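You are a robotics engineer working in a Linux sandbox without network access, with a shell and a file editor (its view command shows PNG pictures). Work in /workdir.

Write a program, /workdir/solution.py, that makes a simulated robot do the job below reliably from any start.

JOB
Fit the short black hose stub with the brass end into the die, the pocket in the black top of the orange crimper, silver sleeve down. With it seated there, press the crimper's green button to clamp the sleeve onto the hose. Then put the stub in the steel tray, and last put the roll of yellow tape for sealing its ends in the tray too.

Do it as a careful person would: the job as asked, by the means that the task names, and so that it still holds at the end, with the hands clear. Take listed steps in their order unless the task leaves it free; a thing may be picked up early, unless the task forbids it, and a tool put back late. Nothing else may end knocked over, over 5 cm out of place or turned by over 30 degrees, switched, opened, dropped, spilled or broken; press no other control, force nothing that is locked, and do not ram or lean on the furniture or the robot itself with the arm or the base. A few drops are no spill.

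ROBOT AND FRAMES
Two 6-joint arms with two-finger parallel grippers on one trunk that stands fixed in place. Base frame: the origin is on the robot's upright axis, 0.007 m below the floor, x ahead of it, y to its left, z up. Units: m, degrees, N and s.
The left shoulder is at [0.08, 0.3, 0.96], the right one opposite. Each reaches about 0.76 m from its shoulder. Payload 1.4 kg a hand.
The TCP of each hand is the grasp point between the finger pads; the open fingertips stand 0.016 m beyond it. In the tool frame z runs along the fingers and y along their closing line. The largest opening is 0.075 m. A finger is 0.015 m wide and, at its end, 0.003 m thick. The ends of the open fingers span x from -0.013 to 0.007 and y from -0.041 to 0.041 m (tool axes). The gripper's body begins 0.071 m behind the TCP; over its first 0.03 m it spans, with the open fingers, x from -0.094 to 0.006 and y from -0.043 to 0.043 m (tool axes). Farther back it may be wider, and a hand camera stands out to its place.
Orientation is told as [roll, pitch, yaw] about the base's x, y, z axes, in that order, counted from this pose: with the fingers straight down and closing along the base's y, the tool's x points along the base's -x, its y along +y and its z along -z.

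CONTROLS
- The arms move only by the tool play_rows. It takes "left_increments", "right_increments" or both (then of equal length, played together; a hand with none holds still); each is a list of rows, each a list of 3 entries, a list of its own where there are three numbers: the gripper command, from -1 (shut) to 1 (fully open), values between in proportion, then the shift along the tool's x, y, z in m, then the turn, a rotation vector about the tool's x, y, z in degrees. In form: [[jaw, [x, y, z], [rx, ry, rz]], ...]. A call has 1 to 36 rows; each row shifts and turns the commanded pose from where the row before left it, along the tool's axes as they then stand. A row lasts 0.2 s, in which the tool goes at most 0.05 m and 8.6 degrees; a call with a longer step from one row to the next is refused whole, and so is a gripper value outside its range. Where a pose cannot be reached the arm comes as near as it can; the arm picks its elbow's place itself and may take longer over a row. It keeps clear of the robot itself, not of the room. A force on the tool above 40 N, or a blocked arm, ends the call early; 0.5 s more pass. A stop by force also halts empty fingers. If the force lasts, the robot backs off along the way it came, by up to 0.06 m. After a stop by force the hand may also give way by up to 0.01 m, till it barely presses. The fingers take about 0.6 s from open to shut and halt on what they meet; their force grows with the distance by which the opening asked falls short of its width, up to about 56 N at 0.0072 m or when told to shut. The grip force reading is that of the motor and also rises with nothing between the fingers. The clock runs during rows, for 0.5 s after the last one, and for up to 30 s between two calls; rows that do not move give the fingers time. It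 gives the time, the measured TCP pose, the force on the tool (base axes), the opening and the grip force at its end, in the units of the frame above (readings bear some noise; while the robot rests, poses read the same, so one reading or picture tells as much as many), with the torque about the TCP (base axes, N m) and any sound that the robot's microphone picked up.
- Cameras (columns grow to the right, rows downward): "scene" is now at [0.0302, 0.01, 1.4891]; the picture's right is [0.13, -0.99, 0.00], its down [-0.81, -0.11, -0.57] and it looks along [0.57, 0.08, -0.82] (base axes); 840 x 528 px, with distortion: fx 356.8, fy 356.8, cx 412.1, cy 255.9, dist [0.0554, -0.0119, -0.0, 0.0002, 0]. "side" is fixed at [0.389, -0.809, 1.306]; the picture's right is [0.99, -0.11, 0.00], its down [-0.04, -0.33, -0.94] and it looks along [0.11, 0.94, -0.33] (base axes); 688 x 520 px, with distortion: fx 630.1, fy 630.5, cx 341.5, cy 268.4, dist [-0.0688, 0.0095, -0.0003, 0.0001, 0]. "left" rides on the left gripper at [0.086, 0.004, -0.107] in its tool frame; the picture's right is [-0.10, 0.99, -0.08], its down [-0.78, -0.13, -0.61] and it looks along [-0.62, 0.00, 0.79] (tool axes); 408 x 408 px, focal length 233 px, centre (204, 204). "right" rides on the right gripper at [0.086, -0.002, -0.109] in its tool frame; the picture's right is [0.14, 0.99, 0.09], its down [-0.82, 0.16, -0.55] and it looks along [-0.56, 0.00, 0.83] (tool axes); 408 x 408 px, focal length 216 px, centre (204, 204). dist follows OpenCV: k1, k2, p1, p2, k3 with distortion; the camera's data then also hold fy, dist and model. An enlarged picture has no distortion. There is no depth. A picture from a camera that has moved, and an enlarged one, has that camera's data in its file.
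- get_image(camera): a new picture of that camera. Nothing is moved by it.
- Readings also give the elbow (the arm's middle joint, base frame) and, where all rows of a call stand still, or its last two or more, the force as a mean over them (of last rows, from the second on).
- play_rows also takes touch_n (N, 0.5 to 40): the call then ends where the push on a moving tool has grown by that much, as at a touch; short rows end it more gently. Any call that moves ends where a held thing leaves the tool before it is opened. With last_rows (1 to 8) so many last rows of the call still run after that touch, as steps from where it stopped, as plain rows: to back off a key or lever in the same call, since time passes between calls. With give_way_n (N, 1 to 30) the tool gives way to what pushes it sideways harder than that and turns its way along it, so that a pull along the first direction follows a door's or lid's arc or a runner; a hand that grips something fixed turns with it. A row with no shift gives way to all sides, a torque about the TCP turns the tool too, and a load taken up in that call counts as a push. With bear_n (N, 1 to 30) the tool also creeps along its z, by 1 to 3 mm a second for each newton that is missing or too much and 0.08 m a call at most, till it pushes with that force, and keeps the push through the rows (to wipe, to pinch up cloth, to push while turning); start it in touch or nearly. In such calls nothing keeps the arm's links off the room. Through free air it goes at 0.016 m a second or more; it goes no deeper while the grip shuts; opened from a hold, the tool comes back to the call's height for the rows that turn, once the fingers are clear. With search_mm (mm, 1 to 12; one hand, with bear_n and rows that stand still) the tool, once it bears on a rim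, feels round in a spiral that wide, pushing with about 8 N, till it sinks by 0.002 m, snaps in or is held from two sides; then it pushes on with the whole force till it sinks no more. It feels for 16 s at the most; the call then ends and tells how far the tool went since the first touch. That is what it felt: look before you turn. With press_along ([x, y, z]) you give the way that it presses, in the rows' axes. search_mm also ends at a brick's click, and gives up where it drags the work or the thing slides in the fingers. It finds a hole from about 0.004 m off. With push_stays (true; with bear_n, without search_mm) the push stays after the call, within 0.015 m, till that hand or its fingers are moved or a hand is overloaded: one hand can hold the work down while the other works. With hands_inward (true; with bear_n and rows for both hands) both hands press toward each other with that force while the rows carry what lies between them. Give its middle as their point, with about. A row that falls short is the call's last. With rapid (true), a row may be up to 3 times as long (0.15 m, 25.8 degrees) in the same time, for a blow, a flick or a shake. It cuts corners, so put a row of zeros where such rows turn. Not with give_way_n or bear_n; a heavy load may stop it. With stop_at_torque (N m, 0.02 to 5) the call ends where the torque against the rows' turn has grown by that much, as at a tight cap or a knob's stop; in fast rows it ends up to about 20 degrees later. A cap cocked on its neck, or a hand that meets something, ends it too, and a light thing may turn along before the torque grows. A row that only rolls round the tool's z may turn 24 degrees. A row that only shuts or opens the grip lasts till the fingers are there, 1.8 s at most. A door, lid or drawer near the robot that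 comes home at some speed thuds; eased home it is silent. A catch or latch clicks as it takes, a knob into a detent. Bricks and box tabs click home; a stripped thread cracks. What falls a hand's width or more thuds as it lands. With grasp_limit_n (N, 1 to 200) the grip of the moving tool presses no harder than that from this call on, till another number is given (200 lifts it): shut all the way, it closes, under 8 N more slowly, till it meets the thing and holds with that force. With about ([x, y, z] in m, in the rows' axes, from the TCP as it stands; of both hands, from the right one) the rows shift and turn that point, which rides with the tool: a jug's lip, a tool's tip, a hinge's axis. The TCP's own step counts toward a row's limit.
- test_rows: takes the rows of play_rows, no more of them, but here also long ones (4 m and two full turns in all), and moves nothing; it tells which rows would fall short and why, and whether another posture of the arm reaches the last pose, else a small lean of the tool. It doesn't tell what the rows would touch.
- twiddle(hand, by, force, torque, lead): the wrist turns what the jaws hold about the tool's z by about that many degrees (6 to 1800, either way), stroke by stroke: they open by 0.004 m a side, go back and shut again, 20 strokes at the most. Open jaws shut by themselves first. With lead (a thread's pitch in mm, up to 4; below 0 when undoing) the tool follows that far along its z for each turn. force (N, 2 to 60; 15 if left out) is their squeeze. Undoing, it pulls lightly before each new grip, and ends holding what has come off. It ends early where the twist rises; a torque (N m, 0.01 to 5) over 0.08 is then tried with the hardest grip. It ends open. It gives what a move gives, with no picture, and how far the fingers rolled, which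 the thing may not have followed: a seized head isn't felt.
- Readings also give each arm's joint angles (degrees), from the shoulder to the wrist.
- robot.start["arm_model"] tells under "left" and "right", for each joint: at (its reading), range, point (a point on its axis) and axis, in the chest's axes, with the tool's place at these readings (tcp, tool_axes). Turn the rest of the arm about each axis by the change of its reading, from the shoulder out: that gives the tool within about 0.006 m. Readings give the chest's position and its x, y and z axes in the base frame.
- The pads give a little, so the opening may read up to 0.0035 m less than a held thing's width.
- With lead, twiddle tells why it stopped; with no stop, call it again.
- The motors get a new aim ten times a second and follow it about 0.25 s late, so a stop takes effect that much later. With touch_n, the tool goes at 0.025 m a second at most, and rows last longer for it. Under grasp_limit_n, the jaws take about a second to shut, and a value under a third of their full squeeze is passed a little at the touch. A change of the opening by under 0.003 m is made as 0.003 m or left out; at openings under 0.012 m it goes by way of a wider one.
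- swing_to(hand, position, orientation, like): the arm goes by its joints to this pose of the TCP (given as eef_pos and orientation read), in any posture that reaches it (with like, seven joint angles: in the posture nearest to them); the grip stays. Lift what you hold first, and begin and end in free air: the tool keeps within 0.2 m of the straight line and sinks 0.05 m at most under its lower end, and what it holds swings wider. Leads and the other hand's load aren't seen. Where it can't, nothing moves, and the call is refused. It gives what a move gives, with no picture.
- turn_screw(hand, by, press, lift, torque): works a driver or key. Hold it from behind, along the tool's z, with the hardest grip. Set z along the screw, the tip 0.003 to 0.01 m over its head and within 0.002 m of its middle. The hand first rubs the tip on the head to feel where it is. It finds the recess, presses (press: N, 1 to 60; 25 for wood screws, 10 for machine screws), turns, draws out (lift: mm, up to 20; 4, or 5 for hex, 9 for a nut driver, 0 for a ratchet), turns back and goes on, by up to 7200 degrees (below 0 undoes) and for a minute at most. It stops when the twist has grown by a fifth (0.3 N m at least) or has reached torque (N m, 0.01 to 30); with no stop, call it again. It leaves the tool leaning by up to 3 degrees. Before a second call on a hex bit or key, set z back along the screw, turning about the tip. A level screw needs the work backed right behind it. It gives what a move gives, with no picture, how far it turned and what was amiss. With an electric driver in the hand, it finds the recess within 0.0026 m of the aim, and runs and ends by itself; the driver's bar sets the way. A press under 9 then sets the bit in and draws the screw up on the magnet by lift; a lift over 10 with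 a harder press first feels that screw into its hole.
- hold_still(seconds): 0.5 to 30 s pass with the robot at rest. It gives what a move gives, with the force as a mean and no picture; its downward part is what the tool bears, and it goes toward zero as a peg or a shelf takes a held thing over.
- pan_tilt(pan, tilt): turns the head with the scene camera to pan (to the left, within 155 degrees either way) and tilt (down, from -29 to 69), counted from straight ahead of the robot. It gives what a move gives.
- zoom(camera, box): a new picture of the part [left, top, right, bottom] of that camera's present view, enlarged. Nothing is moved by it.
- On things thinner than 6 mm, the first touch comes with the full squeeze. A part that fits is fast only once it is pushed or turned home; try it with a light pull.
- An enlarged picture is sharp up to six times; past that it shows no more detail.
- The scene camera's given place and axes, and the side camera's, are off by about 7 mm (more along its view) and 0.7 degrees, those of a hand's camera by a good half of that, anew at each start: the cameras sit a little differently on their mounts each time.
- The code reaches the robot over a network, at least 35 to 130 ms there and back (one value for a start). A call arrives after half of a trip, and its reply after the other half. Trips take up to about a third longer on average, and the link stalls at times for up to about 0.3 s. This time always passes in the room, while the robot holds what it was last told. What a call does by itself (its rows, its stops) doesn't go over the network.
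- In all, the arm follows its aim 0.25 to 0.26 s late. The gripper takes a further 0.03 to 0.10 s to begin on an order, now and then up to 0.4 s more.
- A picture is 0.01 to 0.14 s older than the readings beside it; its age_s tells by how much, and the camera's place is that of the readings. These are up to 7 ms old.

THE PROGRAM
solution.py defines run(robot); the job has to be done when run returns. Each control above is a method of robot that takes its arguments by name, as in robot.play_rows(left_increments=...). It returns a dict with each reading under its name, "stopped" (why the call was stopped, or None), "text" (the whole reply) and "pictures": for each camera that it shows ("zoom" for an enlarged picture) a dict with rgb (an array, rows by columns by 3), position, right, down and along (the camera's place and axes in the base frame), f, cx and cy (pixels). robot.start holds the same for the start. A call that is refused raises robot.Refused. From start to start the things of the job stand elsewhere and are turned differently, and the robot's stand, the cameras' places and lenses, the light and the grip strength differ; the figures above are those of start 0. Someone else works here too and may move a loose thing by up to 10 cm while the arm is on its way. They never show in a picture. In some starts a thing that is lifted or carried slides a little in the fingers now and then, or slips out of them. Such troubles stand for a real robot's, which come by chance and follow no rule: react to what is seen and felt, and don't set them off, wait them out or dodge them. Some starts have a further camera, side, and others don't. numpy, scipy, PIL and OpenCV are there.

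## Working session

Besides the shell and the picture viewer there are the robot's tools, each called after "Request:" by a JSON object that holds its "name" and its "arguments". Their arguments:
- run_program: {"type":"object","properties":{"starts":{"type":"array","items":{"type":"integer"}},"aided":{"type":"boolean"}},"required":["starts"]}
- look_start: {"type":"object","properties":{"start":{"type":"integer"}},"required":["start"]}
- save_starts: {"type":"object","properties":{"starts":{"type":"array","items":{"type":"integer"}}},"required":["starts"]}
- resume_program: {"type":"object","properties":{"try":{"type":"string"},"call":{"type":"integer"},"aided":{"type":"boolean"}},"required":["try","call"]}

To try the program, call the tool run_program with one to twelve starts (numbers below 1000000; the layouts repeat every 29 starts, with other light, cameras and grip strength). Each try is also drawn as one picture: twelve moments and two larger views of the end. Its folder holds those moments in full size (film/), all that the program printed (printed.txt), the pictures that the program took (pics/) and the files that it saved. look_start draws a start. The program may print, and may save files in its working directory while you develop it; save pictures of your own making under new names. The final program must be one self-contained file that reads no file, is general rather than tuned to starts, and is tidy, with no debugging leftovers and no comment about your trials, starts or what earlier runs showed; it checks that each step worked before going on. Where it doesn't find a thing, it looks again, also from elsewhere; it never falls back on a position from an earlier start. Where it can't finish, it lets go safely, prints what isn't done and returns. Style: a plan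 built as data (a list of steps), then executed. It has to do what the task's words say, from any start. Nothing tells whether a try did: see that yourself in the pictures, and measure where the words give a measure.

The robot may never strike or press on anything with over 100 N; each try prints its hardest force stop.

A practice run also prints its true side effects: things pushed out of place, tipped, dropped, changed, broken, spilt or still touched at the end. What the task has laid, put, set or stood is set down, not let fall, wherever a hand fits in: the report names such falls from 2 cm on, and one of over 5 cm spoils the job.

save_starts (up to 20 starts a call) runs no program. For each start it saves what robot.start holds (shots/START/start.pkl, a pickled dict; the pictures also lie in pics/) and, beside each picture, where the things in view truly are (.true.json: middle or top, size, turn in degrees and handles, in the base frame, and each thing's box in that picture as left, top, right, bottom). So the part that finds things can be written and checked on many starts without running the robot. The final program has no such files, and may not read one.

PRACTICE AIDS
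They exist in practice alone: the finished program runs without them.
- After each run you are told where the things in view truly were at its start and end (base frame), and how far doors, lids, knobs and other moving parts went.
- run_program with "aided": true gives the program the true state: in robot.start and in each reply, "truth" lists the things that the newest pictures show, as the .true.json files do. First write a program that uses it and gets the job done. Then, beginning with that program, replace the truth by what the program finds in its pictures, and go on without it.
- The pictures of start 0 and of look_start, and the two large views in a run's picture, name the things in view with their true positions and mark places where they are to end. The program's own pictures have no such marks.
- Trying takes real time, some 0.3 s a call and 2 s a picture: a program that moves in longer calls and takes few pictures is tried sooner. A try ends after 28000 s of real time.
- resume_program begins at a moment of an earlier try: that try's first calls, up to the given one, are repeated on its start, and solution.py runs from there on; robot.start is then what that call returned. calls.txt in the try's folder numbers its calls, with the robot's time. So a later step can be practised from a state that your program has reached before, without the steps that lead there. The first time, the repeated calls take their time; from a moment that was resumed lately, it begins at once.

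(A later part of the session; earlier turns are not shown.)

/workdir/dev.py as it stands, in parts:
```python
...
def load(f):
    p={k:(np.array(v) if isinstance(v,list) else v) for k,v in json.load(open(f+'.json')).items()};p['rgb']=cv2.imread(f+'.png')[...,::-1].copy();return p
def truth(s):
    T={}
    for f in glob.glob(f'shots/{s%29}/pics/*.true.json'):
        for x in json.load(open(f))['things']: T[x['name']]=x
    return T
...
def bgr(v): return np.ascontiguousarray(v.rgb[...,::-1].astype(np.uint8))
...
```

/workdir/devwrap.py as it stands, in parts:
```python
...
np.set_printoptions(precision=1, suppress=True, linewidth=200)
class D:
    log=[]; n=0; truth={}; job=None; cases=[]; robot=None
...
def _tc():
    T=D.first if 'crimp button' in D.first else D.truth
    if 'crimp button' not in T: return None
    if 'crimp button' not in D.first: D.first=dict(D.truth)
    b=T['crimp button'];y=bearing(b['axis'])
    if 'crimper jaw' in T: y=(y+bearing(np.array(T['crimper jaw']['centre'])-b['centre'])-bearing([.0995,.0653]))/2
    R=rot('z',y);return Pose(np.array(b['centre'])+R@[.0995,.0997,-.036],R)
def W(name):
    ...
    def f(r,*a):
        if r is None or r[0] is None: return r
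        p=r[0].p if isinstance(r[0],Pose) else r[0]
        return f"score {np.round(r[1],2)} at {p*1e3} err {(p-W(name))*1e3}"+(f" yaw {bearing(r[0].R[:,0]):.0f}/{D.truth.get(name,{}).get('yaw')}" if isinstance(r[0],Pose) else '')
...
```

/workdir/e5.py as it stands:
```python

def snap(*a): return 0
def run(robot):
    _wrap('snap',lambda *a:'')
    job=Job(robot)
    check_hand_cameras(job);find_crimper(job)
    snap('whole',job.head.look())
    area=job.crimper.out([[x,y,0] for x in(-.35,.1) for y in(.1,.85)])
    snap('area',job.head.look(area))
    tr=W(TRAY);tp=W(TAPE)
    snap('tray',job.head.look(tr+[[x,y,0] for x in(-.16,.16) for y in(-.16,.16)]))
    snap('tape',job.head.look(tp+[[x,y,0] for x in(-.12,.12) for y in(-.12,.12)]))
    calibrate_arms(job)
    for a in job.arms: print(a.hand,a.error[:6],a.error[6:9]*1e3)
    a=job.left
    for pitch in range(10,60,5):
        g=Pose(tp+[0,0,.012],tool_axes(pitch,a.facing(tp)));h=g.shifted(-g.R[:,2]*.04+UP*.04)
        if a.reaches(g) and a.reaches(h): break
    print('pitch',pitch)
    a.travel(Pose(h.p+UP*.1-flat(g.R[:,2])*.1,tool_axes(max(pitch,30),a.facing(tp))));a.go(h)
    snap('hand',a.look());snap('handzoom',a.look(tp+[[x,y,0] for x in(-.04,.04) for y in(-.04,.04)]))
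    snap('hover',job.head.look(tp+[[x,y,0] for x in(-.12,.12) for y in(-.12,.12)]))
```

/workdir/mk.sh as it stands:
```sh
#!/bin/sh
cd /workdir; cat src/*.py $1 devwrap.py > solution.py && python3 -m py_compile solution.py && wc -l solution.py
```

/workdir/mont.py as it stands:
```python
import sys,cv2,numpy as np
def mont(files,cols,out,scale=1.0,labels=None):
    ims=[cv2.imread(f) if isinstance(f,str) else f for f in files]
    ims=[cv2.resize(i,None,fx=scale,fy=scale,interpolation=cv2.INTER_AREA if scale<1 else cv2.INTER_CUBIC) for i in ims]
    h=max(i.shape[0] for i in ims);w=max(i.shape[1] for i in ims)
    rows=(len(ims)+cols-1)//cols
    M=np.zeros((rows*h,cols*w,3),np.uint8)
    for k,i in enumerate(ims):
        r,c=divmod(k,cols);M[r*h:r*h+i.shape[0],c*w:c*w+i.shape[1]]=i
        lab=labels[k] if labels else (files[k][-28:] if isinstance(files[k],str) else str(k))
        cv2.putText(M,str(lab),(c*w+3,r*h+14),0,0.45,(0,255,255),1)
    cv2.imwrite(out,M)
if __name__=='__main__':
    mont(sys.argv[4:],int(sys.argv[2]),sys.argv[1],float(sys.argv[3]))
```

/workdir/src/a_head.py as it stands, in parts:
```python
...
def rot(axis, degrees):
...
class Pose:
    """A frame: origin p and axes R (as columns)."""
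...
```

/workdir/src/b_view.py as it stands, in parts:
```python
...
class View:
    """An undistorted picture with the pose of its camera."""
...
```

Request:
{"name": "run_program", "arguments": {"starts": [0,1,2,3,4,5,6,7,8,9], "aided": true}}

```text
start 0: the program crashed; ended at 37 s after 25 calls; force stops 0; side effects: none; picture: runs/008_start0/film.png
truly, at the start (base frame, m): hydraulic hose stub middle [0.474, -0.128, 0.968], turned -103.0 degrees; crimp button middle [0.6, -0.296, 0.923], slid to -0.0 (shut 0.0, open 0.004); parts tray middle [0.499, 0.127, 0.904], turned -7.0 degrees; electrical tape roll middle [0.514, 0.281, 0.896], turned 26.0 degrees; rusty brake rotor middle [0.496, -0.617, 0.905], turned 88.0 degrees; wheel spacer middle [0.766, 0.205, 0.895], turned 37.0 degrees; crimper jaw middle [0.704, -0.24, 0.966], slid to 0.0 (shut 0.0, open 0.018)
truly, at the end (base frame, m): hydraulic hose stub middle [0.474, -0.128, 0.968], turned -103.0 degrees; crimper die top [0.707, -0.205, 0.947], turned -95.0 degrees; crimp button middle [0.6, -0.296, 0.923], slid to -0.0 (shut 0.0, open 0.004); parts tray middle [0.499, 0.127, 0.904], turned -7.0 degrees; electrical tape roll middle [0.514, 0.281, 0.896], turned 26.0 degrees; crimper jaw middle [0.704, -0.24, 0.966], slid to 0.0 (shut 0.0, open 0.018); rusty brake rotor middle [0.496, -0.617, 0.905], turned 88.0 degrees; drill press switch middle [0.644, 0.503, 1.357], turned to 0.0 degrees (shut 0.0, open 90.0); drill chuck middle [0.707, 0.497, 1.179], turned to 0.0 degrees (shut 0.0, open 360.0)
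truly, parts that move: crimp button slides from 0 (shut) to 4 (open) mm: -0 at the start, -0 to -0 on the way, -0 at the end; crimper jaw slides from 0 (shut) to 18 (open) mm: 0 at the start, 0 to 0 on the way, 0 at the end; drill chuck turns from 0 (shut) to 360 (open) degrees: 0 at the start, 0 to 0 on the way, 0 at the end; drill press switch turns from 0 (shut) to 90 (open) degrees: 0 at the start, 0 to 0 on the way, 0 at the end; drill quill slides from 0 (shut) to 85 (open) mm: -0 at the start, -0 to -0 on the way, -0 at the end
   [3] fit_mount 0.1s 0.58 [ 3.6  1.9 -7.6]
   [7] fit_mount 0.1s 0.58 [-0.9  1.  -2.6]
   [12] align_to_crimper 0.0s 0.87
   [13] snap 0.0s 
   [14] snap 0.0s 
   [15] snap 0.0s 
   [16] snap 0.0s 
   [18] align_to_crimper 0.0s 0.81
   [20] align_to_crimper 0.0s 0.94
   [23] align_to_crimper 0.0s 0.90
calls 25 time 37.1
Traceback (most recent call last):
  File "solution.py", line 928, in run
    try: _run(robot)
         ~~~~^^^^^^^
  File "solution.py", line 843, in run
    calibrate_arms(job)
    ~~~~~~~~~~~~~~^^^^^
  File "solution.py", line 826, in calibrate_arms
    if align_to_crimper(view, job.crimper, 0.02, 5.0) > 0.55:
       ~~~~~~~~~~~~~~~~^^^^^^^^^^^^^^^^^^^^^^^^^^^^^^
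  File "solution.py", line 905, in g
    D.cases.append(dict(name=name,args=before,kw=k,result=_pack(r),n=D.n,crimper=_pack(D.job.crimper),truth={n:(W(n),dict(D.truth[n])) for n in D.truth}))
                                                                                                                ~^^^
  File "solution.py", line 894, in W
    return D.job.crimper.out(c.into(D.truth[name]['centre']))
                                    ~~~~~~~~~~~~~^^^^^^^^^^
KeyError: 'centre'

start 1: the program crashed; ended at 36 s after 25 calls; force stops 0; side effects: none; picture: runs/008_start1/film.png
truly, at the start (base frame, m): hydraulic hose stub middle [0.462, -0.014, 0.97], turned -87.0 degrees; crimp button middle [0.616, -0.15, 0.925], slid to -0.0 (shut 0.0, open 0.004); parts tray middle [0.448, 0.183, 0.906], turned -109.0 degrees; electrical tape roll middle [0.484, 0.388, 0.898], turned -62.0 degrees; wheel spacer middle [0.618, 0.459, 0.897], turned 145.0 degrees; rusty brake rotor middle [0.602, -0.51, 0.907], turned 93.0 degrees
truly, at the end (base frame, m): hydraulic hose stub middle [0.462, -0.014, 0.97], turned -87.0 degrees; crimper die top [0.704, -0.041, 0.949], turned -84.0 degrees; crimp button middle [0.616, -0.15, 0.925], slid to -0.0 (shut 0.0, open 0.004); parts tray middle [0.448, 0.183, 0.906], turned -109.0 degrees; electrical tape roll middle [0.484, 0.388, 0.898], turned -62.0 degrees; crimper jaw middle [0.708, -0.075, 0.968], slid to 0.0 (shut 0.0, open 0.018); drill chuck middle [0.572, 0.649, 1.181], turned to 0.0 degrees (shut 0.0, open 360.0); drill press switch middle [0.51, 0.643, 1.359], turned to -0.0 degrees (shut 0.0, open 90.0); drill quill middle [0.572, 0.649, 1.304], slid to -0.0 (shut 0.0, open 0.085);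 rusty brake rotor middle [0.602, -0.51, 0.907], turned 93.0 degrees; wheel spacer middle [0.618, 0.459, 0.897], turned 145.0 degrees
truly, parts that move: crimp button slides from 0 (shut) to 4 (open) mm: -0 at the start, -0 to -0 on the way, -0 at the end; drill chuck turns from 0 (shut) to 360 (open) degrees: 0 at the start, 0 to 0 on the way, 0 at the end; drill press switch turns from 0 (shut) to 90 (open) degrees: -0 at the start, -0 to -0 on the way, -0 at the end; drill quill slides from 0 (shut) to 85 (open) mm: -0 at the start, -0 to -0 on the way, -0 at the end; drill feed lever turns from 0 (shut) to 85 (open) degrees: -0 at the start, -0 to -0 on the way, -0 at the end; crimper jaw slides from 0 (shut) to 18 (open) mm: 0 at the start, 0 to 0 on the way, 0 at the end
   [3] fit_mount 0.1s 0.77 [-2.4 -0.   1.1]
   [7] fit_mount 0.1s 0.65 [-2.9  2.9  2.3]
   [12] align_to_crimper 0.1s 0.93
   [13] snap 0.0s 
   [14] snap 0.0s 
   [15] snap 0.0s 
   [16] snap 0.0s 
   [18] align_to_crimper 0.1s 0.85
   [20] align_to_crimper 0.0s 0.94
   [23] align_to_crimper 0.0s 0.91
calls 25 time 36.2
Traceback (most recent call last):
  File "solution.py", line 928, in run
    try: _run(robot)
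         ~~~~^^^^^^^
  File "solution.py", line 843, in run
    calibrate_arms(job)
    ~~~~~~~~~~~~~~^^^^^
  File "solution.py", line 826, in calibrate_arms
    if align_to_crimper(view, job.crimper, 0.02, 5.0) > 0.55:
       ~~~~~~~~~~~~~~~~^^^^^^^^^^^^^^^^^^^^^^^^^^^^^^
  File "solution.py", line 905, in g
    D.cases.append(dict(name=name,args=before,kw=k,result=_pack(r),n=D.n,crimper=_pack(D.job.crimper),truth={n:(W(n),dict(D.truth[n])) for n in D.truth}))
                                                                                                                ~^^^
  File "solution.py", line 894, in W
    return D.job.crimper.out(c.into(D.truth[name]['centre']))
                                    ~~~~~~~~~~~~~^^^^^^^^^^
KeyError: 'centre'

start 2: the program crashed; ended at 40 s after 27 calls; force stops 0; side effects: none; picture: runs/008_start2/film.png
truly, at the start (base frame, m): hydraulic hose stub middle [0.58, -0.174, 0.959], turned -86.0 degrees; crimp button middle [0.736, -0.315, 0.914], slid to -0.0 (shut 0.0, open 0.004); parts tray middle [0.579, 0.058, 0.895], turned -151.0 degrees; electrical tape roll middle [0.54, 0.239, 0.887], turned 54.0 degrees; wheel spacer middle [0.751, 0.287, 0.886], turned 134.0 degrees; crimper jaw middle [0.828, -0.239, 0.957], slid to 0.0 (shut 0.0, open 0.018); drill chuck middle [0.686, 0.485, 1.169], turned to 0.0 degrees (shut 0.0, open 360.0)
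truly, at the end (base frame, m): hydraulic hose stub middle [0.58, -0.174, 0.959], turned -86.0 degrees; crimper die top [0.824, -0.204, 0.938], turned -84.0 degrees; crimp button middle [0.736, -0.315, 0.914], slid to -0.0 (shut 0.0, open 0.004); parts tray middle [0.579, 0.058, 0.895], turned -151.0 degrees; electrical tape roll middle [0.54, 0.239, 0.887], turned 54.0 degrees; crimper jaw middle [0.828, -0.239, 0.957], slid to 0.0 (shut 0.0, open 0.018); rusty brake rotor middle [0.774, -0.683, 0.896], turned 63.0 degrees; drill press switch middle [0.624, 0.478, 1.348], turned to -0.0 degrees (shut 0.0, open 90.0); drill chuck middle [0.686, 0.485, 1.169], turned to 0.0 degrees (shut 0.0, open 360.0)
truly, parts that move: crimp button slides from 0 (shut) to 4 (open) mm: -0 at the start, -0 to -0 on the way, -0 at the end; crimper jaw slides from 0 (shut) to 18 (open) mm: 0 at the start, 0 to 0 on the way, 0 at the end; drill chuck turns from 0 (shut) to 360 (open) degrees: 0 at the start, 0 to 0 on the way, 0 at the end; drill press switch turns from 0 (shut) to 90 (open) degrees: -0 at the start, -0 to -0 on the way, -0 at the end; drill quill slides from 0 (shut) to 85 (open) mm: -0 at the start, -0 to -0 on the way, -0 at the end; drill feed lever turns from 0 (shut) to 85 (open) degrees: -0 at the start, -0 to -0 on the way, -0 at the end
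   [3] fit_mount 0.1s 0.41 [ 8.  -1.8 -6.3]
   [5] fit_mount 0.1s 0.53 [ 3.2 -4.4  1. ]
   [9] fit_mount 0.1s 0.65 [-0.1 -2.6 -1.6]
   [14] align_to_crimper 0.1s 0.92
   [15] snap 0.0s 
   [16] snap 0.0s 
   [17] snap 0.0s 
   [18] snap 0.0s 
   [20] align_to_crimper 0.0s 0.85
   [22] align_to_crimper 0.0s 0.95
   [25] align_to_crimper 0.0s 0.89
calls 27 time 39.5
Traceback (most recent call last):
  File "solution.py", line 928, in run
    try: _run(robot)
         ~~~~^^^^^^^
  File "solution.py", line 843, in run
    calibrate_arms(job)
    ~~~~~~~~~~~~~~^^^^^
  File "solution.py", line 826, in calibrate_arms
    if align_to_crimper(view, job.crimper, 0.02, 5.0) > 0.55:
       ~~~~~~~~~~~~~~~~^^^^^^^^^^^^^^^^^^^^^^^^^^^^^^
  File "solution.py", line 905, in g
    D.cases.append(dict(name=name,args=before,kw=k,result=_pack(r),n=D.n,crimper=_pack(D.job.crimper),truth={n:(W(n),dict(D.truth[n])) for n in D.truth}))
                                                                                                                ~^^^
  File "solution.py", line 894, in W
    return D.job.crimper.out(c.into(D.truth[name]['centre']))
                                    ~~~~~~~~~~~~~^^^^^^^^^^
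KeyError: 'centre'

start 3: the program crashed; ended at 37 s after 25 calls; force stops 0; side effects: none; picture: runs/008_start3/film.png
truly, at the start (base frame, m): hydraulic hose stub middle [0.491, -0.063, 0.953], turned -87.0 degrees; crimp button middle [0.638, -0.21, 0.908], slid to -0.0 (shut 0.0, open 0.004); parts tray middle [0.465, 0.121, 0.89], turned -72.0 degrees; electrical tape roll middle [0.431, 0.418, 0.882], turned -45.0 degrees; crimper jaw middle [0.733, -0.139, 0.951], slid to 0.0 (shut 0.0, open 0.018); rusty brake rotor middle [0.647, -0.626, 0.89], turned 111.0 degrees; wheel spacer middle [0.725, 0.333, 0.88], turned 133.0 degrees
truly, at the end (base frame, m): hydraulic hose stub middle [0.491, -0.063, 0.953], turned -87.0 degrees; crimper die top [0.731, -0.104, 0.932], turned -86.0 degrees; crimp button middle [0.638, -0.21, 0.908], slid to -0.0 (shut 0.0, open 0.004); parts tray middle [0.465, 0.121, 0.89], turned -72.0 degrees; electrical tape roll middle [0.431, 0.418, 0.882], turned -45.0 degrees; crimper jaw middle [0.733, -0.139, 0.951], slid to 0.0 (shut 0.0, open 0.018); drill chuck middle [0.628, 0.591, 1.164], turned to 0.0 degrees (shut 0.0, open 360.0); drill press switch middle [0.565, 0.587, 1.342], turned to 0.0 degrees (shut 0.0, open 90.0); drill quill middle [0.628, 0.591, 1.287], slid to -0.0 (shut 0.0, open 0.085)
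truly, parts that move: crimp button slides from 0 (shut) to 4 (open) mm: -0 at the start, -0 to -0 on the way, -0 at the end; crimper jaw slides from 0 (shut) to 18 (open) mm: 0 at the start, 0 to 0 on the way, 0 at the end; drill chuck turns from 0 (shut) to 360 (open) degrees: 0 at the start, 0 to 0 on the way, 0 at the end; drill press switch turns from 0 (shut) to 90 (open) degrees: 0 at the start, 0 to 0 on the way, 0 at the end; drill quill slides from 0 (shut) to 85 (open) mm: -0 at the start, -0 to -0 on the way, -0 at the end; drill feed lever turns from 0 (shut) to 85 (open) degrees: -0 at the start, -0 to -0 on the way, -0 at the end
   [3] fit_mount 0.1s 0.61 [-3.6  5.  -6.9]
   [7] fit_mount 0.1s 0.63 [ 1.5 -0.5 -3.2]
   [12] align_to_crimper 0.1s 0.89
   [13] snap 0.0s 
   [14] snap 0.0s 
   [15] snap 0.0s 
   [16] snap 0.0s 
   [18] align_to_crimper 0.0s 0.89
   [20] align_to_crimper 0.0s 0.93
   [23] align_to_crimper 0.0s 0.89
calls 25 time 36.7
Traceback (most recent call last):
  File "solution.py", line 928, in run
    try: _run(robot)
         ~~~~^^^^^^^
  File "solution.py", line 843, in run
    calibrate_arms(job)
    ~~~~~~~~~~~~~~^^^^^
  File "solution.py", line 826, in calibrate_arms
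    if align_to_crimper(view, job.crimper, 0.02, 5.0) > 0.55:
       ~~~~~~~~~~~~~~~~^^^^^^^^^^^^^^^^^^^^^^^^^^^^^^
  File "solution.py", line 905, in g
    D.cases.append(dict(name=name,args=before,kw=k,result=_pack(r),n=D.n,crimper=_pack(D.job.crimper),truth={n:(W(n),dict(D.truth[n])) for n in D.truth}))
                                                                                                                ~^^^
  File "solution.py", line 894, in W
    return D.job.crimper.out(c.into(D.truth[name]['centre']))
                                    ~~~~~~~~~~~~~^^^^^^^^^^
KeyError: 'centre'

start 4: the program crashed; ended at 20 s after 12 calls; force stops 0; side effects: none; picture: runs/008_start4/film.png
truly, at the start (base frame, m): hydraulic hose stub middle [0.46, -0.037, 0.951], turned -84.0 degrees; crimper die top [0.694, -0.105, 0.93], turned -93.0 degrees; crimp button middle [0.59, -0.2, 0.906], slid to -0.0 (shut 0.0, open 0.004); parts tray middle [0.491, 0.147, 0.888], turned 92.0 degrees; electrical tape roll middle [0.514, 0.402, 0.88], turned 76.0 degrees; rusty brake rotor middle [0.514, -0.592, 0.888], turned 120.0 degrees; wheel spacer middle [0.704, 0.419, 0.878], turned 117.0 degrees; crimper jaw middle [0.692, -0.139, 0.949], slid to 0.0 (shut 0.0, open 0.018)
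truly, at the end (base frame, m): hydraulic hose stub middle [0.46, -0.037, 0.951], turned -84.0 degrees; crimp button middle [0.59, -0.2, 0.906], slid to -0.0 (shut 0.0, open 0.004); parts tray middle [0.491, 0.147, 0.888], turned 92.0 degrees; electrical tape roll middle [0.514, 0.402, 0.88], turned 76.0 degrees; rusty brake rotor middle [0.514, -0.592, 0.888], turned 120.0 degrees; drill press switch middle [0.602, 0.6, 1.34], turned to 0.0 degrees (shut 0.0, open 90.0); drill chuck middle [0.665, 0.597, 1.162], turned to 0.0 degrees (shut 0.0, open 360.0)
truly, parts that move: crimp button slides from 0 (shut) to 4 (open) mm: -0 at the start, -0 to -0 on the way, -0 at the end; crimper jaw slides from 0 (shut) to 18 (open) mm: 0 at the start, 0 to 0 on the way, 0 at the end; drill press switch turns from 0 (shut) to 90 (open) degrees: 0 at the start, 0 to 0 on the way, 0 at the end; drill chuck turns from 0 (shut) to 360 (open) degrees: 0 at the start, 0 to 0 on the way, 0 at the end; drill quill slides from 0 (shut) to 85 (open) mm: -0 at the start, -0 to -0 on the way, -0 at the end; drill feed lever turns from 0 (shut) to 85 (open) degrees: -0 at the start, -0 to -0 on the way, -0 at the end
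   [3] fit_mount 0.1s 0.60 [-2.1  0.3 -0.5]
   [7] fit_mount 0.1s 0.74 [-4.5  1.4  1.2]
calls 12 time 19.8
Traceback (most recent call last):
  File "solution.py", line 928, in run
    try: _run(robot)
         ~~~~^^^^^^^
  File "solution.py", line 836, in run
    check_hand_cameras(job);find_crimper(job)
                            ~~~~~~~~~~~~^^^^^
  File "solution.py", line 803, in find_crimper
    if align_to_crimper(view, job.crimper, 0.06, 5.0) < 0.55:
       ~~~~~~~~~~~~~~~~^^^^^^^^^^^^^^^^^^^^^^^^^^^^^^
  File "solution.py", line 905, in g
    D.cases.append(dict(name=name,args=before,kw=k,result=_pack(r),n=D.n,crimper=_pack(D.job.crimper),truth={n:(W(n),dict(D.truth[n])) for n in D.truth}))
                                                                                                                ~^^^
  File "solution.py", line 894, in W
    return D.job.crimper.out(c.into(D.truth[name]['centre']))
                                    ~~~~~~~~~~~~~^^^^^^^^^^
KeyError: 'centre'

start 5: the program crashed; ended at 39 s after 25 calls; force stops 0; side effects: none; picture: runs/008_start5/film.png
truly, at the start (base frame, m): hydraulic hose stub middle [0.476, -0.087, 0.966], turned -100.0 degrees; crimp button middle [0.604, -0.249, 0.921], slid to -0.0 (shut 0.0, open 0.004); parts tray middle [0.492, 0.113, 0.902], turned -88.0 degrees; electrical tape roll middle [0.462, 0.322, 0.894], turned -155.0 degrees; rusty brake rotor middle [0.529, -0.58, 0.903], turned 94.0 degrees; crimper jaw middle [0.707, -0.189, 0.964], slid to 0.0 (shut 0.0, open 0.018)
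truly, at the end (base frame, m): hydraulic hose stub middle [0.476, -0.087, 0.966], turned -100.0 degrees; crimper die top [0.709, -0.154, 0.945], turned -93.0 degrees; crimp button middle [0.604, -0.249, 0.921], slid to -0.0 (shut 0.0, open 0.004); parts tray middle [0.492, 0.113, 0.902], turned -88.0 degrees; electrical tape roll middle [0.462, 0.322, 0.894], turned -155.0 degrees; crimper jaw middle [0.707, -0.189, 0.964], slid to 0.0 (shut 0.0, open 0.018); rusty brake rotor middle [0.529, -0.58, 0.903], turned 94.0 degrees; drill chuck middle [0.689, 0.548, 1.176], turned to 0.0 degrees (shut 0.0, open 360.0)
truly, parts that move: crimp button slides from 0 (shut) to 4 (open) mm: -0 at the start, -0 to -0 on the way, -0 at the end; crimper jaw slides from 0 (shut) to 18 (open) mm: 0 at the start, 0 to 0 on the way, 0 at the end; drill chuck turns from 0 (shut) to 360 (open) degrees: 0 at the start, 0 to 0 on the way, 0 at the end; drill quill slides from 0 (shut) to 85 (open) mm: -0 at the start, -0 to -0 on the way, -0 at the end
   [3] fit_mount 0.1s 0.51 [ 3.3 -3.1 -2.4]
   [7] fit_mount 0.1s 0.62 [-5.6 -1.7  4.2]
   [12] align_to_crimper 0.1s 0.92
   [13] snap 0.0s 
   [14] snap 0.0s 
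   [15] snap 0.0s 
   [16] snap 0.0s 
   [18] align_to_crimper 0.0s 0.82
   [20] align_to_crimper 0.0s 0.94
   [23] align_to_crimper 0.0s 0.90
calls 25 time 38.5
Traceback (most recent call last):
  File "solution.py", line 928, in run
    try: _run(robot)
         ~~~~^^^^^^^
  File "solution.py", line 843, in run
    calibrate_arms(job)
    ~~~~~~~~~~~~~~^^^^^
  File "solution.py", line 826, in calibrate_arms
    if align_to_crimper(view, job.crimper, 0.02, 5.0) > 0.55:
       ~~~~~~~~~~~~~~~~^^^^^^^^^^^^^^^^^^^^^^^^^^^^^^
  File "solution.py", line 905, in g
    D.cases.append(dict(name=name,args=before,kw=k,result=_pack(r),n=D.n,crimper=_pack(D.job.crimper),truth={n:(W(n),dict(D.truth[n])) for n in D.truth}))
                                                                                                                ~^^^
  File "solution.py", line 894, in W
    return D.job.crimper.out(c.into(D.truth[name]['centre']))
                                    ~~~~~~~~~~~~~^^^^^^^^^^
KeyError: 'centre'

start 6: the program crashed; ended at 39 s after 25 calls; force stops 0; side effects: none; picture: runs/008_start6/film.png
truly, at the start (base frame, m): hydraulic hose stub middle [0.48, -0.041, 0.955], turned -75.0 degrees; crimp button middle [0.623, -0.192, 0.91], slid to -0.0 (shut 0.0, open 0.004); parts tray middle [0.497, 0.205, 0.892], turned -16.0 degrees; electrical tape roll middle [0.545, 0.385, 0.884], turned -123.0 degrees; rusty brake rotor middle [0.552, -0.554, 0.892], turned 38.0 degrees; wheel spacer middle [0.703, 0.389, 0.882], turned 136.0 degrees
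truly, at the end (base frame, m): hydraulic hose stub middle [0.48, -0.041, 0.955], turned -75.0 degrees; crimper die top [0.721, -0.091, 0.934], turned -89.0 degrees; crimp button middle [0.623, -0.192, 0.91], slid to -0.0 (shut 0.0, open 0.004); parts tray middle [0.497, 0.205, 0.892], turned -16.0 degrees; electrical tape roll middle [0.545, 0.385, 0.884], turned -123.0 degrees; crimper jaw middle [0.721, -0.126, 0.953], slid to 0.0 (shut 0.0, open 0.018); rusty brake rotor middle [0.552, -0.554, 0.892], turned 38.0 degrees; drill press switch middle [0.588, 0.607, 1.344], turned to 0.0 degrees (shut 0.0, open 90.0); drill chuck middle [0.65, 0.608, 1.166], turned to 0.0 degrees (shut 0.0, open 360.0); drill quill middle [0.65, 0.608, 1.289], slid to -0.0 (shut 0.0, open 0.085)
truly, parts that move: crimp button slides from 0 (shut) to 4 (open) mm: -0 at the start, -0 to -0 on the way, -0 at the end; drill chuck turns from 0 (shut) to 360 (open) degrees: 0 at the start, 0 to 0 on the way, 0 at the end; drill press switch turns from 0 (shut) to 90 (open) degrees: 0 at the start, 0 to 0 on the way, 0 at the end; drill quill slides from 0 (shut) to 85 (open) mm: -0 at the start, -0 to -0 on the way, -0 at the end; drill feed lever turns from 0 (shut) to 85 (open) degrees: -0 at the start, -0 to -0 on the way, -0 at the end; crimper jaw slides from 0 (shut) to 18 (open) mm: 0 at the start, 0 to 0 on the way, 0 at the end
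   [3] fit_mount 0.1s 0.54 [0.9 0.2 4.5]
   [7] fit_mount 0.1s 0.60 [-3.6 -1.8  6.7]
   [12] align_to_crimper 0.1s 0.92
   [13] snap 0.0s 
   [14] snap 0.0s 
   [15] snap 0.0s 
   [16] snap 0.0s 
   [18] align_to_crimper 0.0s 0.89
   [20] align_to_crimper 0.1s 0.93
   [23] align_to_crimper 0.1s 0.90
calls 25 time 38.4
Traceback (most recent call last):
  File "solution.py", line 928, in run
    try: _run(robot)
         ~~~~^^^^^^^
  File "solution.py", line 843, in run
    calibrate_arms(job)
    ~~~~~~~~~~~~~~^^^^^
  File "solution.py", line 826, in calibrate_arms
    if align_to_crimper(view, job.crimper, 0.02, 5.0) > 0.55:
       ~~~~~~~~~~~~~~~~^^^^^^^^^^^^^^^^^^^^^^^^^^^^^^
  File "solution.py", line 905, in g
    D.cases.append(dict(name=name,args=before,kw=k,result=_pack(r),n=D.n,crimper=_pack(D.job.crimper),truth={n:(W(n),dict(D.truth[n])) for n in D.truth}))
                                                                                                                ~^^^
  File "solution.py", line 894, in W
    return D.job.crimper.out(c.into(D.truth[name]['centre']))
                                    ~~~~~~~~~~~~~^^^^^^^^^^
KeyError: 'centre'

start 7: the program crashed; ended at 25 s after 16 calls; force stops 0; side effects: none; picture: runs/008_start7/film.png
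truly, at the start (base frame, m): hydraulic hose stub middle [0.437, -0.139, 0.967], turned -103.0 degrees; crimper die top [0.668, -0.226, 0.946], turned -97.0 degrees; crimp button middle [0.557, -0.313, 0.922], slid to -0.0 (shut 0.0, open 0.004); parts tray middle [0.457, 0.066, 0.904], turned 67.0 degrees; electrical tape roll middle [0.512, 0.28, 0.896], turned 134.0 degrees; crimper jaw middle [0.664, -0.26, 0.965], slid to 0.0 (shut 0.0, open 0.018); rusty brake rotor middle [0.458, -0.63, 0.904], turned 43.0 degrees; wheel spacer middle [0.726, 0.204, 0.894], turned 122.0 degrees
truly, at the end (base frame, m): hydraulic hose stub middle [0.437, -0.139, 0.967], turned -103.0 degrees; crimper die top [0.668, -0.226, 0.946], turned -97.0 degrees; crimp button middle [0.557, -0.313, 0.922], slid to -0.0 (shut 0.0, open 0.004); parts tray middle [0.457, 0.066, 0.904], turned 67.0 degrees; electrical tape roll middle [0.512, 0.28, 0.896], turned 134.0 degrees; rusty brake rotor middle [0.458, -0.63, 0.904], turned 43.0 degrees; drill chuck middle [0.693, 0.476, 1.178], turned to 0.0 degrees (shut 0.0, open 360.0); drill press switch middle [0.631, 0.484, 1.356], turned to 0.0 degrees (shut 0.0, open 90.0)
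truly, parts that move: crimp button slides from 0 (shut) to 4 (open) mm: -0 at the start, -0 to -0 on the way, -0 at the end; crimper jaw slides from 0 (shut) to 18 (open) mm: 0 at the start, 0 to 0 on the way, 0 at the end; drill chuck turns from 0 (shut) to 360 (open) degrees: 0 at the start, 0 to 0 on the way, 0 at the end; drill press switch turns from 0 (shut) to 90 (open) degrees: 0 at the start, 0 to 0 on the way, 0 at the end; drill quill slides from 0 (shut) to 85 (open) mm: -0 at the start, -0 to -0 on the way, -0 at the end; drill feed lever turns from 0 (shut) to 85 (open) degrees: -0 at the start, -0 to -0 on the way, -0 at the end
   [3] fit_mount 0.1s 0.43 [-0.2 -1.6  0.1]
   [5] fit_mount 0.1s 0.49 [-0.3 -1.6  0.2]
   [7] fit_mount 0.1s 0.68 [ 0.1 -1.5 -0.7]
   [11] fit_mount 0.1s 0.76 [-0.2  0.6  2.1]
calls 16 time 24.7
Traceback (most recent call last):
  File "solution.py", line 928, in run
    try: _run(robot)
         ~~~~^^^^^^^
  File "solution.py", line 836, in run
    check_hand_cameras(job);find_crimper(job)
                            ~~~~~~~~~~~~^^^^^
  File "solution.py", line 803, in find_crimper
    if align_to_crimper(view, job.crimper, 0.06, 5.0) < 0.55:
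       ~~~~~~~~~~~~~~~~^^^^^^^^^^^^^^^^^^^^^^^^^^^^^^
  File "solution.py", line 905, in g
    D.cases.append(dict(name=name,args=before,kw=k,result=_pack(r),n=D.n,crimper=_pack(D.job.crimper),truth={n:(W(n),dict(D.truth[n])) for n in D.truth}))
                                                                                                                ~^^^
  File "solution.py", line 894, in W
    return D.job.crimper.out(c.into(D.truth[name]['centre']))
                                    ~~~~~~~~~~~~~^^^^^^^^^^
KeyError: 'centre'

start 8: the program crashed; ended at 20 s after 12 calls; force stops 0; side effects: none; picture: runs/008_start8/film.png
truly, at the start (base frame, m): hydraulic hose stub middle [0.466, -0.046, 0.951], turned -94.0 degrees; crimper die top [0.708, -0.095, 0.93], turned -87.0 degrees; crimp button middle [0.613, -0.199, 0.906], slid to -0.0 (shut 0.0, open 0.004); parts tray middle [0.471, 0.145, 0.888], turned -86.0 degrees; electrical tape roll middle [0.445, 0.351, 0.88], turned -85.0 degrees; wheel spacer middle [0.699, 0.402, 0.878], turned 81.0 degrees; rusty brake rotor middle [0.585, -0.618, 0.888], turned 111.0 degrees; crimper jaw middle [0.709, -0.129, 0.949], slid to 0.0 (shut 0.0, open 0.018)
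truly, at the end (base frame, m): hydraulic hose stub middle [0.466, -0.046, 0.951], turned -94.0 degrees; crimp button middle [0.613, -0.199, 0.906], slid to -0.0 (shut 0.0, open 0.004); parts tray middle [0.471, 0.145, 0.888], turned -86.0 degrees; electrical tape roll middle [0.445, 0.351, 0.88], turned -85.0 degrees; drill chuck middle [0.617, 0.602, 1.162], turned to 0.0 degrees (shut 0.0, open 360.0); drill press switch middle [0.554, 0.599, 1.34], turned to 0.0 degrees (shut 0.0, open 90.0); drill quill middle [0.617, 0.602, 1.285], slid to -0.0 (shut 0.0, open 0.085); rusty brake rotor middle [0.585, -0.618, 0.888], turned 111.0 degrees
truly, parts that move: crimp button slides from 0 (shut) to 4 (open) mm: -0 at the start, -0 to -0 on the way, -0 at the end; crimper jaw slides from 0 (shut) to 18 (open) mm: 0 at the start, 0 to 0 on the way, 0 at the end; drill chuck turns from 0 (shut) to 360 (open) degrees: 0 at the start, 0 to 0 on the way, 0 at the end; drill press switch turns from 0 (shut) to 90 (open) degrees: 0 at the start, 0 to 0 on the way, 0 at the end; drill quill slides from 0 (shut) to 85 (open) mm: -0 at the start, -0 to -0 on the way, -0 at the end; drill feed lever turns from 0 (shut) to 85 (open) degrees: -0 at the start, -0 to -0 on the way, -0 at the end
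   [3] fit_mount 0.1s 0.69 [ 4.9 -4.  -5.5]
   [7] fit_mount 0.1s 0.74 [ 3.6 -6.7 -2.1]
calls 12 time 19.4
Traceback (most recent call last):
  File "solution.py", line 928, in run
    try: _run(robot)
         ~~~~^^^^^^^
  File "solution.py", line 836, in run
    check_hand_cameras(job);find_crimper(job)
                            ~~~~~~~~~~~~^^^^^
  File "solution.py", line 803, in find_crimper
    if align_to_crimper(view, job.crimper, 0.06, 5.0) < 0.55:
       ~~~~~~~~~~~~~~~~^^^^^^^^^^^^^^^^^^^^^^^^^^^^^^
  File "solution.py", line 905, in g
    D.cases.append(dict(name=name,args=before,kw=k,result=_pack(r),n=D.n,crimper=_pack(D.job.crimper),truth={n:(W(n),dict(D.truth[n])) for n in D.truth}))
                                                                                                                ~^^^
  File "solution.py", line 894, in W
    return D.job.crimper.out(c.into(D.truth[name]['centre']))
                                    ~~~~~~~~~~~~~^^^^^^^^^^
KeyError: 'centre'

start 9: the program crashed; ended at 20 s after 12 calls; force stops 0; side effects: none; picture: runs/008_start9/film.png
truly, at the start (base frame, m): hydraulic hose stub middle [0.456, -0.03, 0.96], turned -89.0 degrees; crimper die top [0.697, -0.074, 0.939], turned -88.0 degrees; crimp button middle [0.6, -0.176, 0.915], slid to -0.0 (shut 0.0, open 0.004); parts tray middle [0.508, 0.22, 0.896], turned 4.0 degrees; electrical tape roll middle [0.471, 0.437, 0.888], turned -133.0 degrees; rusty brake rotor middle [0.529, -0.515, 0.897], turned 55.0 degrees; wheel spacer middle [0.646, 0.415, 0.887], turned 105.0 degrees; crimper jaw middle [0.698, -0.108, 0.958], slid to 0.0 (shut 0.0, open 0.018)
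truly, at the end (base frame, m): hydraulic hose stub middle [0.456, -0.03, 0.96], turned -89.0 degrees; crimp button middle [0.6, -0.176, 0.915], slid to -0.0 (shut 0.0, open 0.004); parts tray middle [0.508, 0.22, 0.896], turned 4.0 degrees; electrical tape roll middle [0.471, 0.437, 0.888], turned -133.0 degrees; rusty brake rotor middle [0.529, -0.515, 0.897], turned 55.0 degrees; drill chuck middle [0.617, 0.624, 1.171], turned to 0.0 degrees (shut 0.0, open 360.0); drill press switch middle [0.555, 0.623, 1.349], turned to 0.0 degrees (shut 0.0, open 90.0); drill quill middle [0.617, 0.624, 1.294], slid to -0.0 (shut 0.0, open 0.085)
truly, parts that move: crimp button slides from 0 (shut) to 4 (open) mm: -0 at the start, -0 to -0 on the way, -0 at the end; crimper jaw slides from 0 (shut) to 18 (open) mm: 0 at the start, 0 to 0 on the way, 0 at the end; drill chuck turns from 0 (shut) to 360 (open) degrees: 0 at the start, 0 to 0 on the way, 0 at the end; drill press switch turns from 0 (shut) to 90 (open) degrees: 0 at the start, 0 to 0 on the way, 0 at the end; drill quill slides from 0 (shut) to 85 (open) mm: -0 at the start, -0 to -0 on the way, -0 at the end; drill feed lever turns from 0 (shut) to 85 (open) degrees: -0 at the start, -0 to -0 on the way, -0 at the end
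   [3] fit_mount 0.1s 0.62 [  7.    5.2 -11.4]
   [7] fit_mount 0.1s 0.53 [ 5.3  1.2 -4.1]
calls 12 time 20.0
Traceback (most recent call last):
  File "solution.py", line 928, in run
    try: _run(robot)
         ~~~~^^^^^^^
  File "solution.py", line 836, in run
    check_hand_cameras(job);find_crimper(job)
                            ~~~~~~~~~~~~^^^^^
  File "solution.py", line 803, in find_crimper
    if align_to_crimper(view, job.crimper, 0.06, 5.0) < 0.55:
       ~~~~~~~~~~~~~~~~^^^^^^^^^^^^^^^^^^^^^^^^^^^^^^
  File "solution.py", line 905, in g
    D.cases.append(dict(name=name,args=before,kw=k,result=_pack(r),n=D.n,crimper=_pack(D.job.crimper),truth={n:(W(n),dict(D.truth[n])) for n in D.truth}))
                                                                                                                ~^^^
  File "solution.py", line 894, in W
    return D.job.crimper.out(c.into(D.truth[name]['centre']))
                                    ~~~~~~~~~~~~~^^^^^^^^^^
KeyError: 'centre'
```

```bash
cd /workdir && python3 - <<'EOF'
s=open('devwrap.py').read()
s=s.replace("D.truth[name]['centre']","D.truth[name].get('centre',D.truth[name].get('top',[np.nan]*3))")
s=s.replace("class D:","""import builtins as _b
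_out=open('dev.txt','w')
def dp(*a): _b.print(*a,file=_out,flush=True)
def print(*a): dp(*a); (_b.print(*a) if not str(a[0]).startswith(('Done:','   ')) else None)
class D:""")
s=s.replace("""    R=rot('z',y);return Pose(np.array(b['centre'])+R@[.0995,.0997,-.036],R)""","""    R=rot('z',y);P=Pose(np.array(b['centre'])+R@[.0995,.0997,-.036],R)
    d=D.truth.get('crimper die')
    if d and 'top' in d: P.p[:2]=d['top'][:2]
    return P""")
open('devwrap.py','w').write(s)
s=open('dev.py').read()
s+='''
def rundirs(r): return sorted(glob.glob(f'runs/{r:03d}_*'),key=lambda d:int(d.split('start')[1].split('_')[0]))
def devlog(d): return pickle.load(open(d+'/dev.pkl','rb'))
def unpack(x,d):
    if isinstance(x,(tuple,list)) and len(x) and isinstance(x[0],str):
        if x[0]=='view' and isinstance(x,tuple):
            v=View(load(glob.glob(f'{d}/pics/{x[1]:03d}_*.png')[0][:-4]));v.pose=Pose(x[2],x[3]);v.number=x[1];return v
        if x[0]=='pose' and isinstance(x,tuple): return Pose(x[1],x[2])
    if isinstance(x,list): return [unpack(y,d) for y in x]
    return x
def cases(d,name): return [c for c in devlog(d)['cases'] if c['name']==name]
def snaps(runs,tag):
    for r in runs:
        for d in rundirs(r):
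            for c in cases(d,'snap'):
                if c['args'][0]==tag: yield d,unpack(c['args'][1],d),unpack(c['crimper'],d),c['truth']
STUB,TRAY,TAPE='hydraulic hose stub','parts tray','electrical tape roll'
'''
open('dev.py','w').write(s)
EOF
./mk.sh e5.py; python3 - <<'EOF'
exec(open('/workdir/dev.py').read())
A=[bgr(v) for d,v,c,t in snaps([8],'area')]
mont(A,3,'v/a.png',.6)
print([t['crimper die'] for t in [{x['name']:x for x in devlog('runs/008_start4')['start']['truth']}]])
EOF
```

```text
938 solution.pyTraceback (most recent call last):
  File "<stdin>", line 2, in <module>
  File "<string>", line 40, in snaps
  File "<string>", line 31, in unpack
IndexError: list index out of range
```

View /workdir/v/a.png

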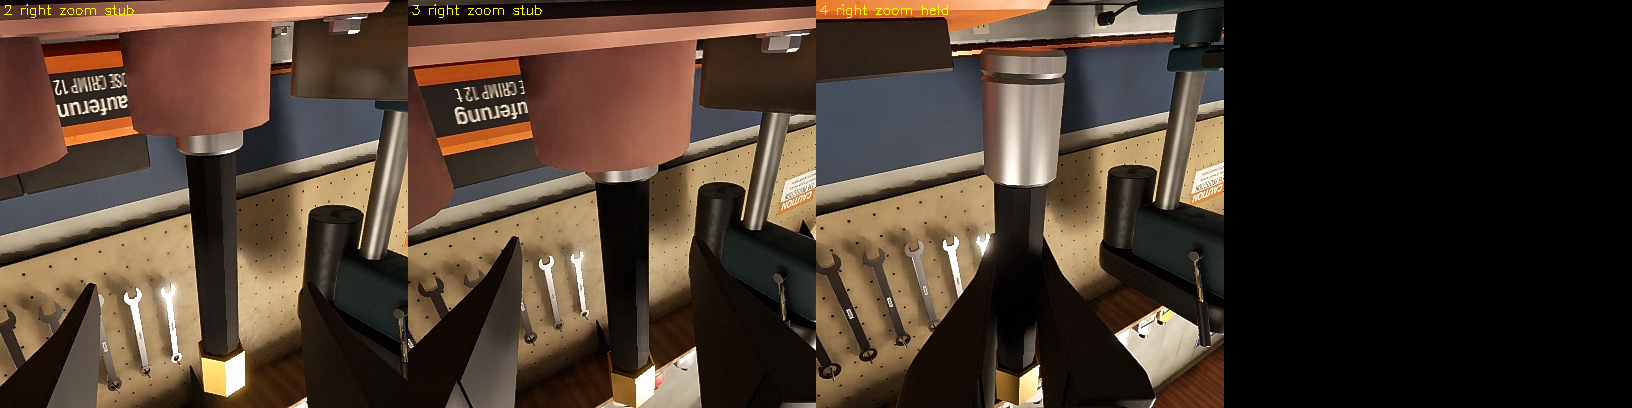

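Request:
{"name": "run_program", "arguments": {"starts": [4], "aided": true}}

```text
start 4: the program ran to its end; ended at 50 s after 35 calls; force stops 0; side effects: none; picture: runs/009_start4/film.png
truly, at the start (base frame, m): hydraulic hose stub middle [0.46, -0.037, 0.951], turned -84.0 degrees; crimper die top [0.694, -0.105, 0.93], turned -93.0 degrees; crimp button middle [0.59, -0.2, 0.906], slid to -0.0 (shut 0.0, open 0.004); parts tray middle [0.491, 0.147, 0.888], turned 92.0 degrees; electrical tape roll middle [0.514, 0.402, 0.88], turned 76.0 degrees; rusty brake rotor middle [0.514, -0.592, 0.888], turned 120.0 degrees; wheel spacer middle [0.704, 0.419, 0.878], turned 117.0 degrees; crimper jaw middle [0.692, -0.139, 0.949], slid to 0.0 (shut 0.0, open 0.018)
truly, at the end (base frame, m): hydraulic hose stub middle [0.46, -0.037, 0.951], turned -84.0 degrees; crimp button middle [0.59, -0.2, 0.906], slid to -0.0 (shut 0.0, open 0.004); parts tray middle [0.491, 0.147, 0.888], turned 92.0 degrees; electrical tape roll middle [0.514, 0.402, 0.88], turned 76.0 degrees; wheel spacer middle [0.704, 0.419, 0.878], turned 117.0 degrees; drill chuck middle [0.665, 0.597, 1.162], turned to 0.0 degrees (shut 0.0, open 360.0); wheel spacer middle [0.862, 0.406, 0.878], turned 92.0 degrees; rusty brake rotor middle [0.514, -0.592, 0.888], turned 120.0 degrees; drill quill middle [0.665, 0.597, 1.285], slid to -0.0 (shut 0.0, open 0.085); drill press switch middle [0.602, 0.6, 1.34], turned to 0.0 degrees (shut 0.0, open 90.0); heater hose middle [0.891, 0.214, 0.878]
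truly, parts that move: crimp button slides from 0 (shut) to 4 (open) mm: -0 at the start, -0 to -0 on the way, -0 at the end; crimper jaw slides from 0 (shut) to 18 (open) mm: 0 at the start, 0 to 0 on the way, 0 at the end; drill press switch turns from 0 (shut) to 90 (open) degrees: 0 at the start, 0 to 0 on the way, 0 at the end; drill chuck turns from 0 (shut) to 360 (open) degrees: 0 at the start, 0 to 0 on the way, 0 at the end; drill quill slides from 0 (shut) to 85 (open) mm: -0 at the start, -0 to -0 on the way, -0 at the end; drill feed lever turns from 0 (shut) to 85 (open) degrees: -0 at the start, -0 to -0 on the way, -0 at the end
left [-0.3 -0.1  0.1 -2.8 -0.3 -0.1] [-5.2  1.9 -2.7]
right [0.5 0.2 0.5 1.1 1.2 1.3] [11.  -9.2 -0.5]
pitch 15
calls 35 time 49.8
```

```bash
cd /workdir && ls runs/009_start4/pics/*.png | xargs -n1 basename | tr '\n' ' '; cut -c1-90 runs/009_start4/calls.txt | head -20; ls runs/008_start0/pics/*.png | xargs -n1 basename | tr '\n' ' '
```

```text
000_left.png 000_right.png 000_scene.png 000_side.png 004_zoom.png 009_zoom.png 014_scene.png 015_zoom.png 016_scene.png 017_zoom.png 018_zoom.png 019_zoom.png 021_zoom.png 024_zoom.png 028_zoom.png 030_zoom.png 040_left.png 041_zoom.png 042_zoom.png 1 1.8 s play_rows
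2 5.6 s play_rows
3 5.7 s zoom
4 8.7 s play_rows
5 10.5 s play_rows
6 14.3 s play_rows
7 14.4 s zoom
8 17.4 s play_rows
9 18.6 s pan_tilt
10 19.7 s hold_still
11 19.8 s get_image
12 20.0 s zoom
13 20.1 s get_image
14 20.2 s zoom
15 20.3 s zoom
16 20.4 s zoom
17 24.2 s play_rows
18 24.3 s zoom
19 26.6 s play_rows
20 26.6 s zoom
000_left.png 000_right.png 000_scene.png 000_side.png 004_zoom.png 009_zoom.png 014_scene.png 015_zoom.png 016_scene.png 017_zoom.png 018_zoom.png 019_zoom.png 021_zoom.png 024_zoom.png 028_zoom.png 030_zoom.png 
```

```bash
cd /workdir && python3 - <<'EOF'
s=open('dev.py').read()
s=s.replace("def devlog(d): return","import functools\n@functools.lru_cache(64)\ndef devlog(d): return")
s=s.replace("v=View(load(glob.glob(f'{d}/pics/{x[1]:03d}_*.png')[0][:-4]))","v=View(load(picfile(d,x[1])[:-4]))")
s+='''
def picfile(d,n):
    N=[e[0] for e in devlog(d)['log'] if e[1] in('zoom','get_image')]
    F=sorted((f for f in glob.glob(d+'/pics/*.png') if '/000_' not in f),key=lambda f:int(f.split('/')[-1].split('_')[0]))
    return F[N.index(n)]
'''
open('dev.py','w').write(s)
exec(open('/workdir/dev.py').read())
A=[bgr(v) for d,v,c,t in snaps([8],'area')]
mont(A,3,'v/a.png',.7)
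EOF
```

```text
(no output)
```

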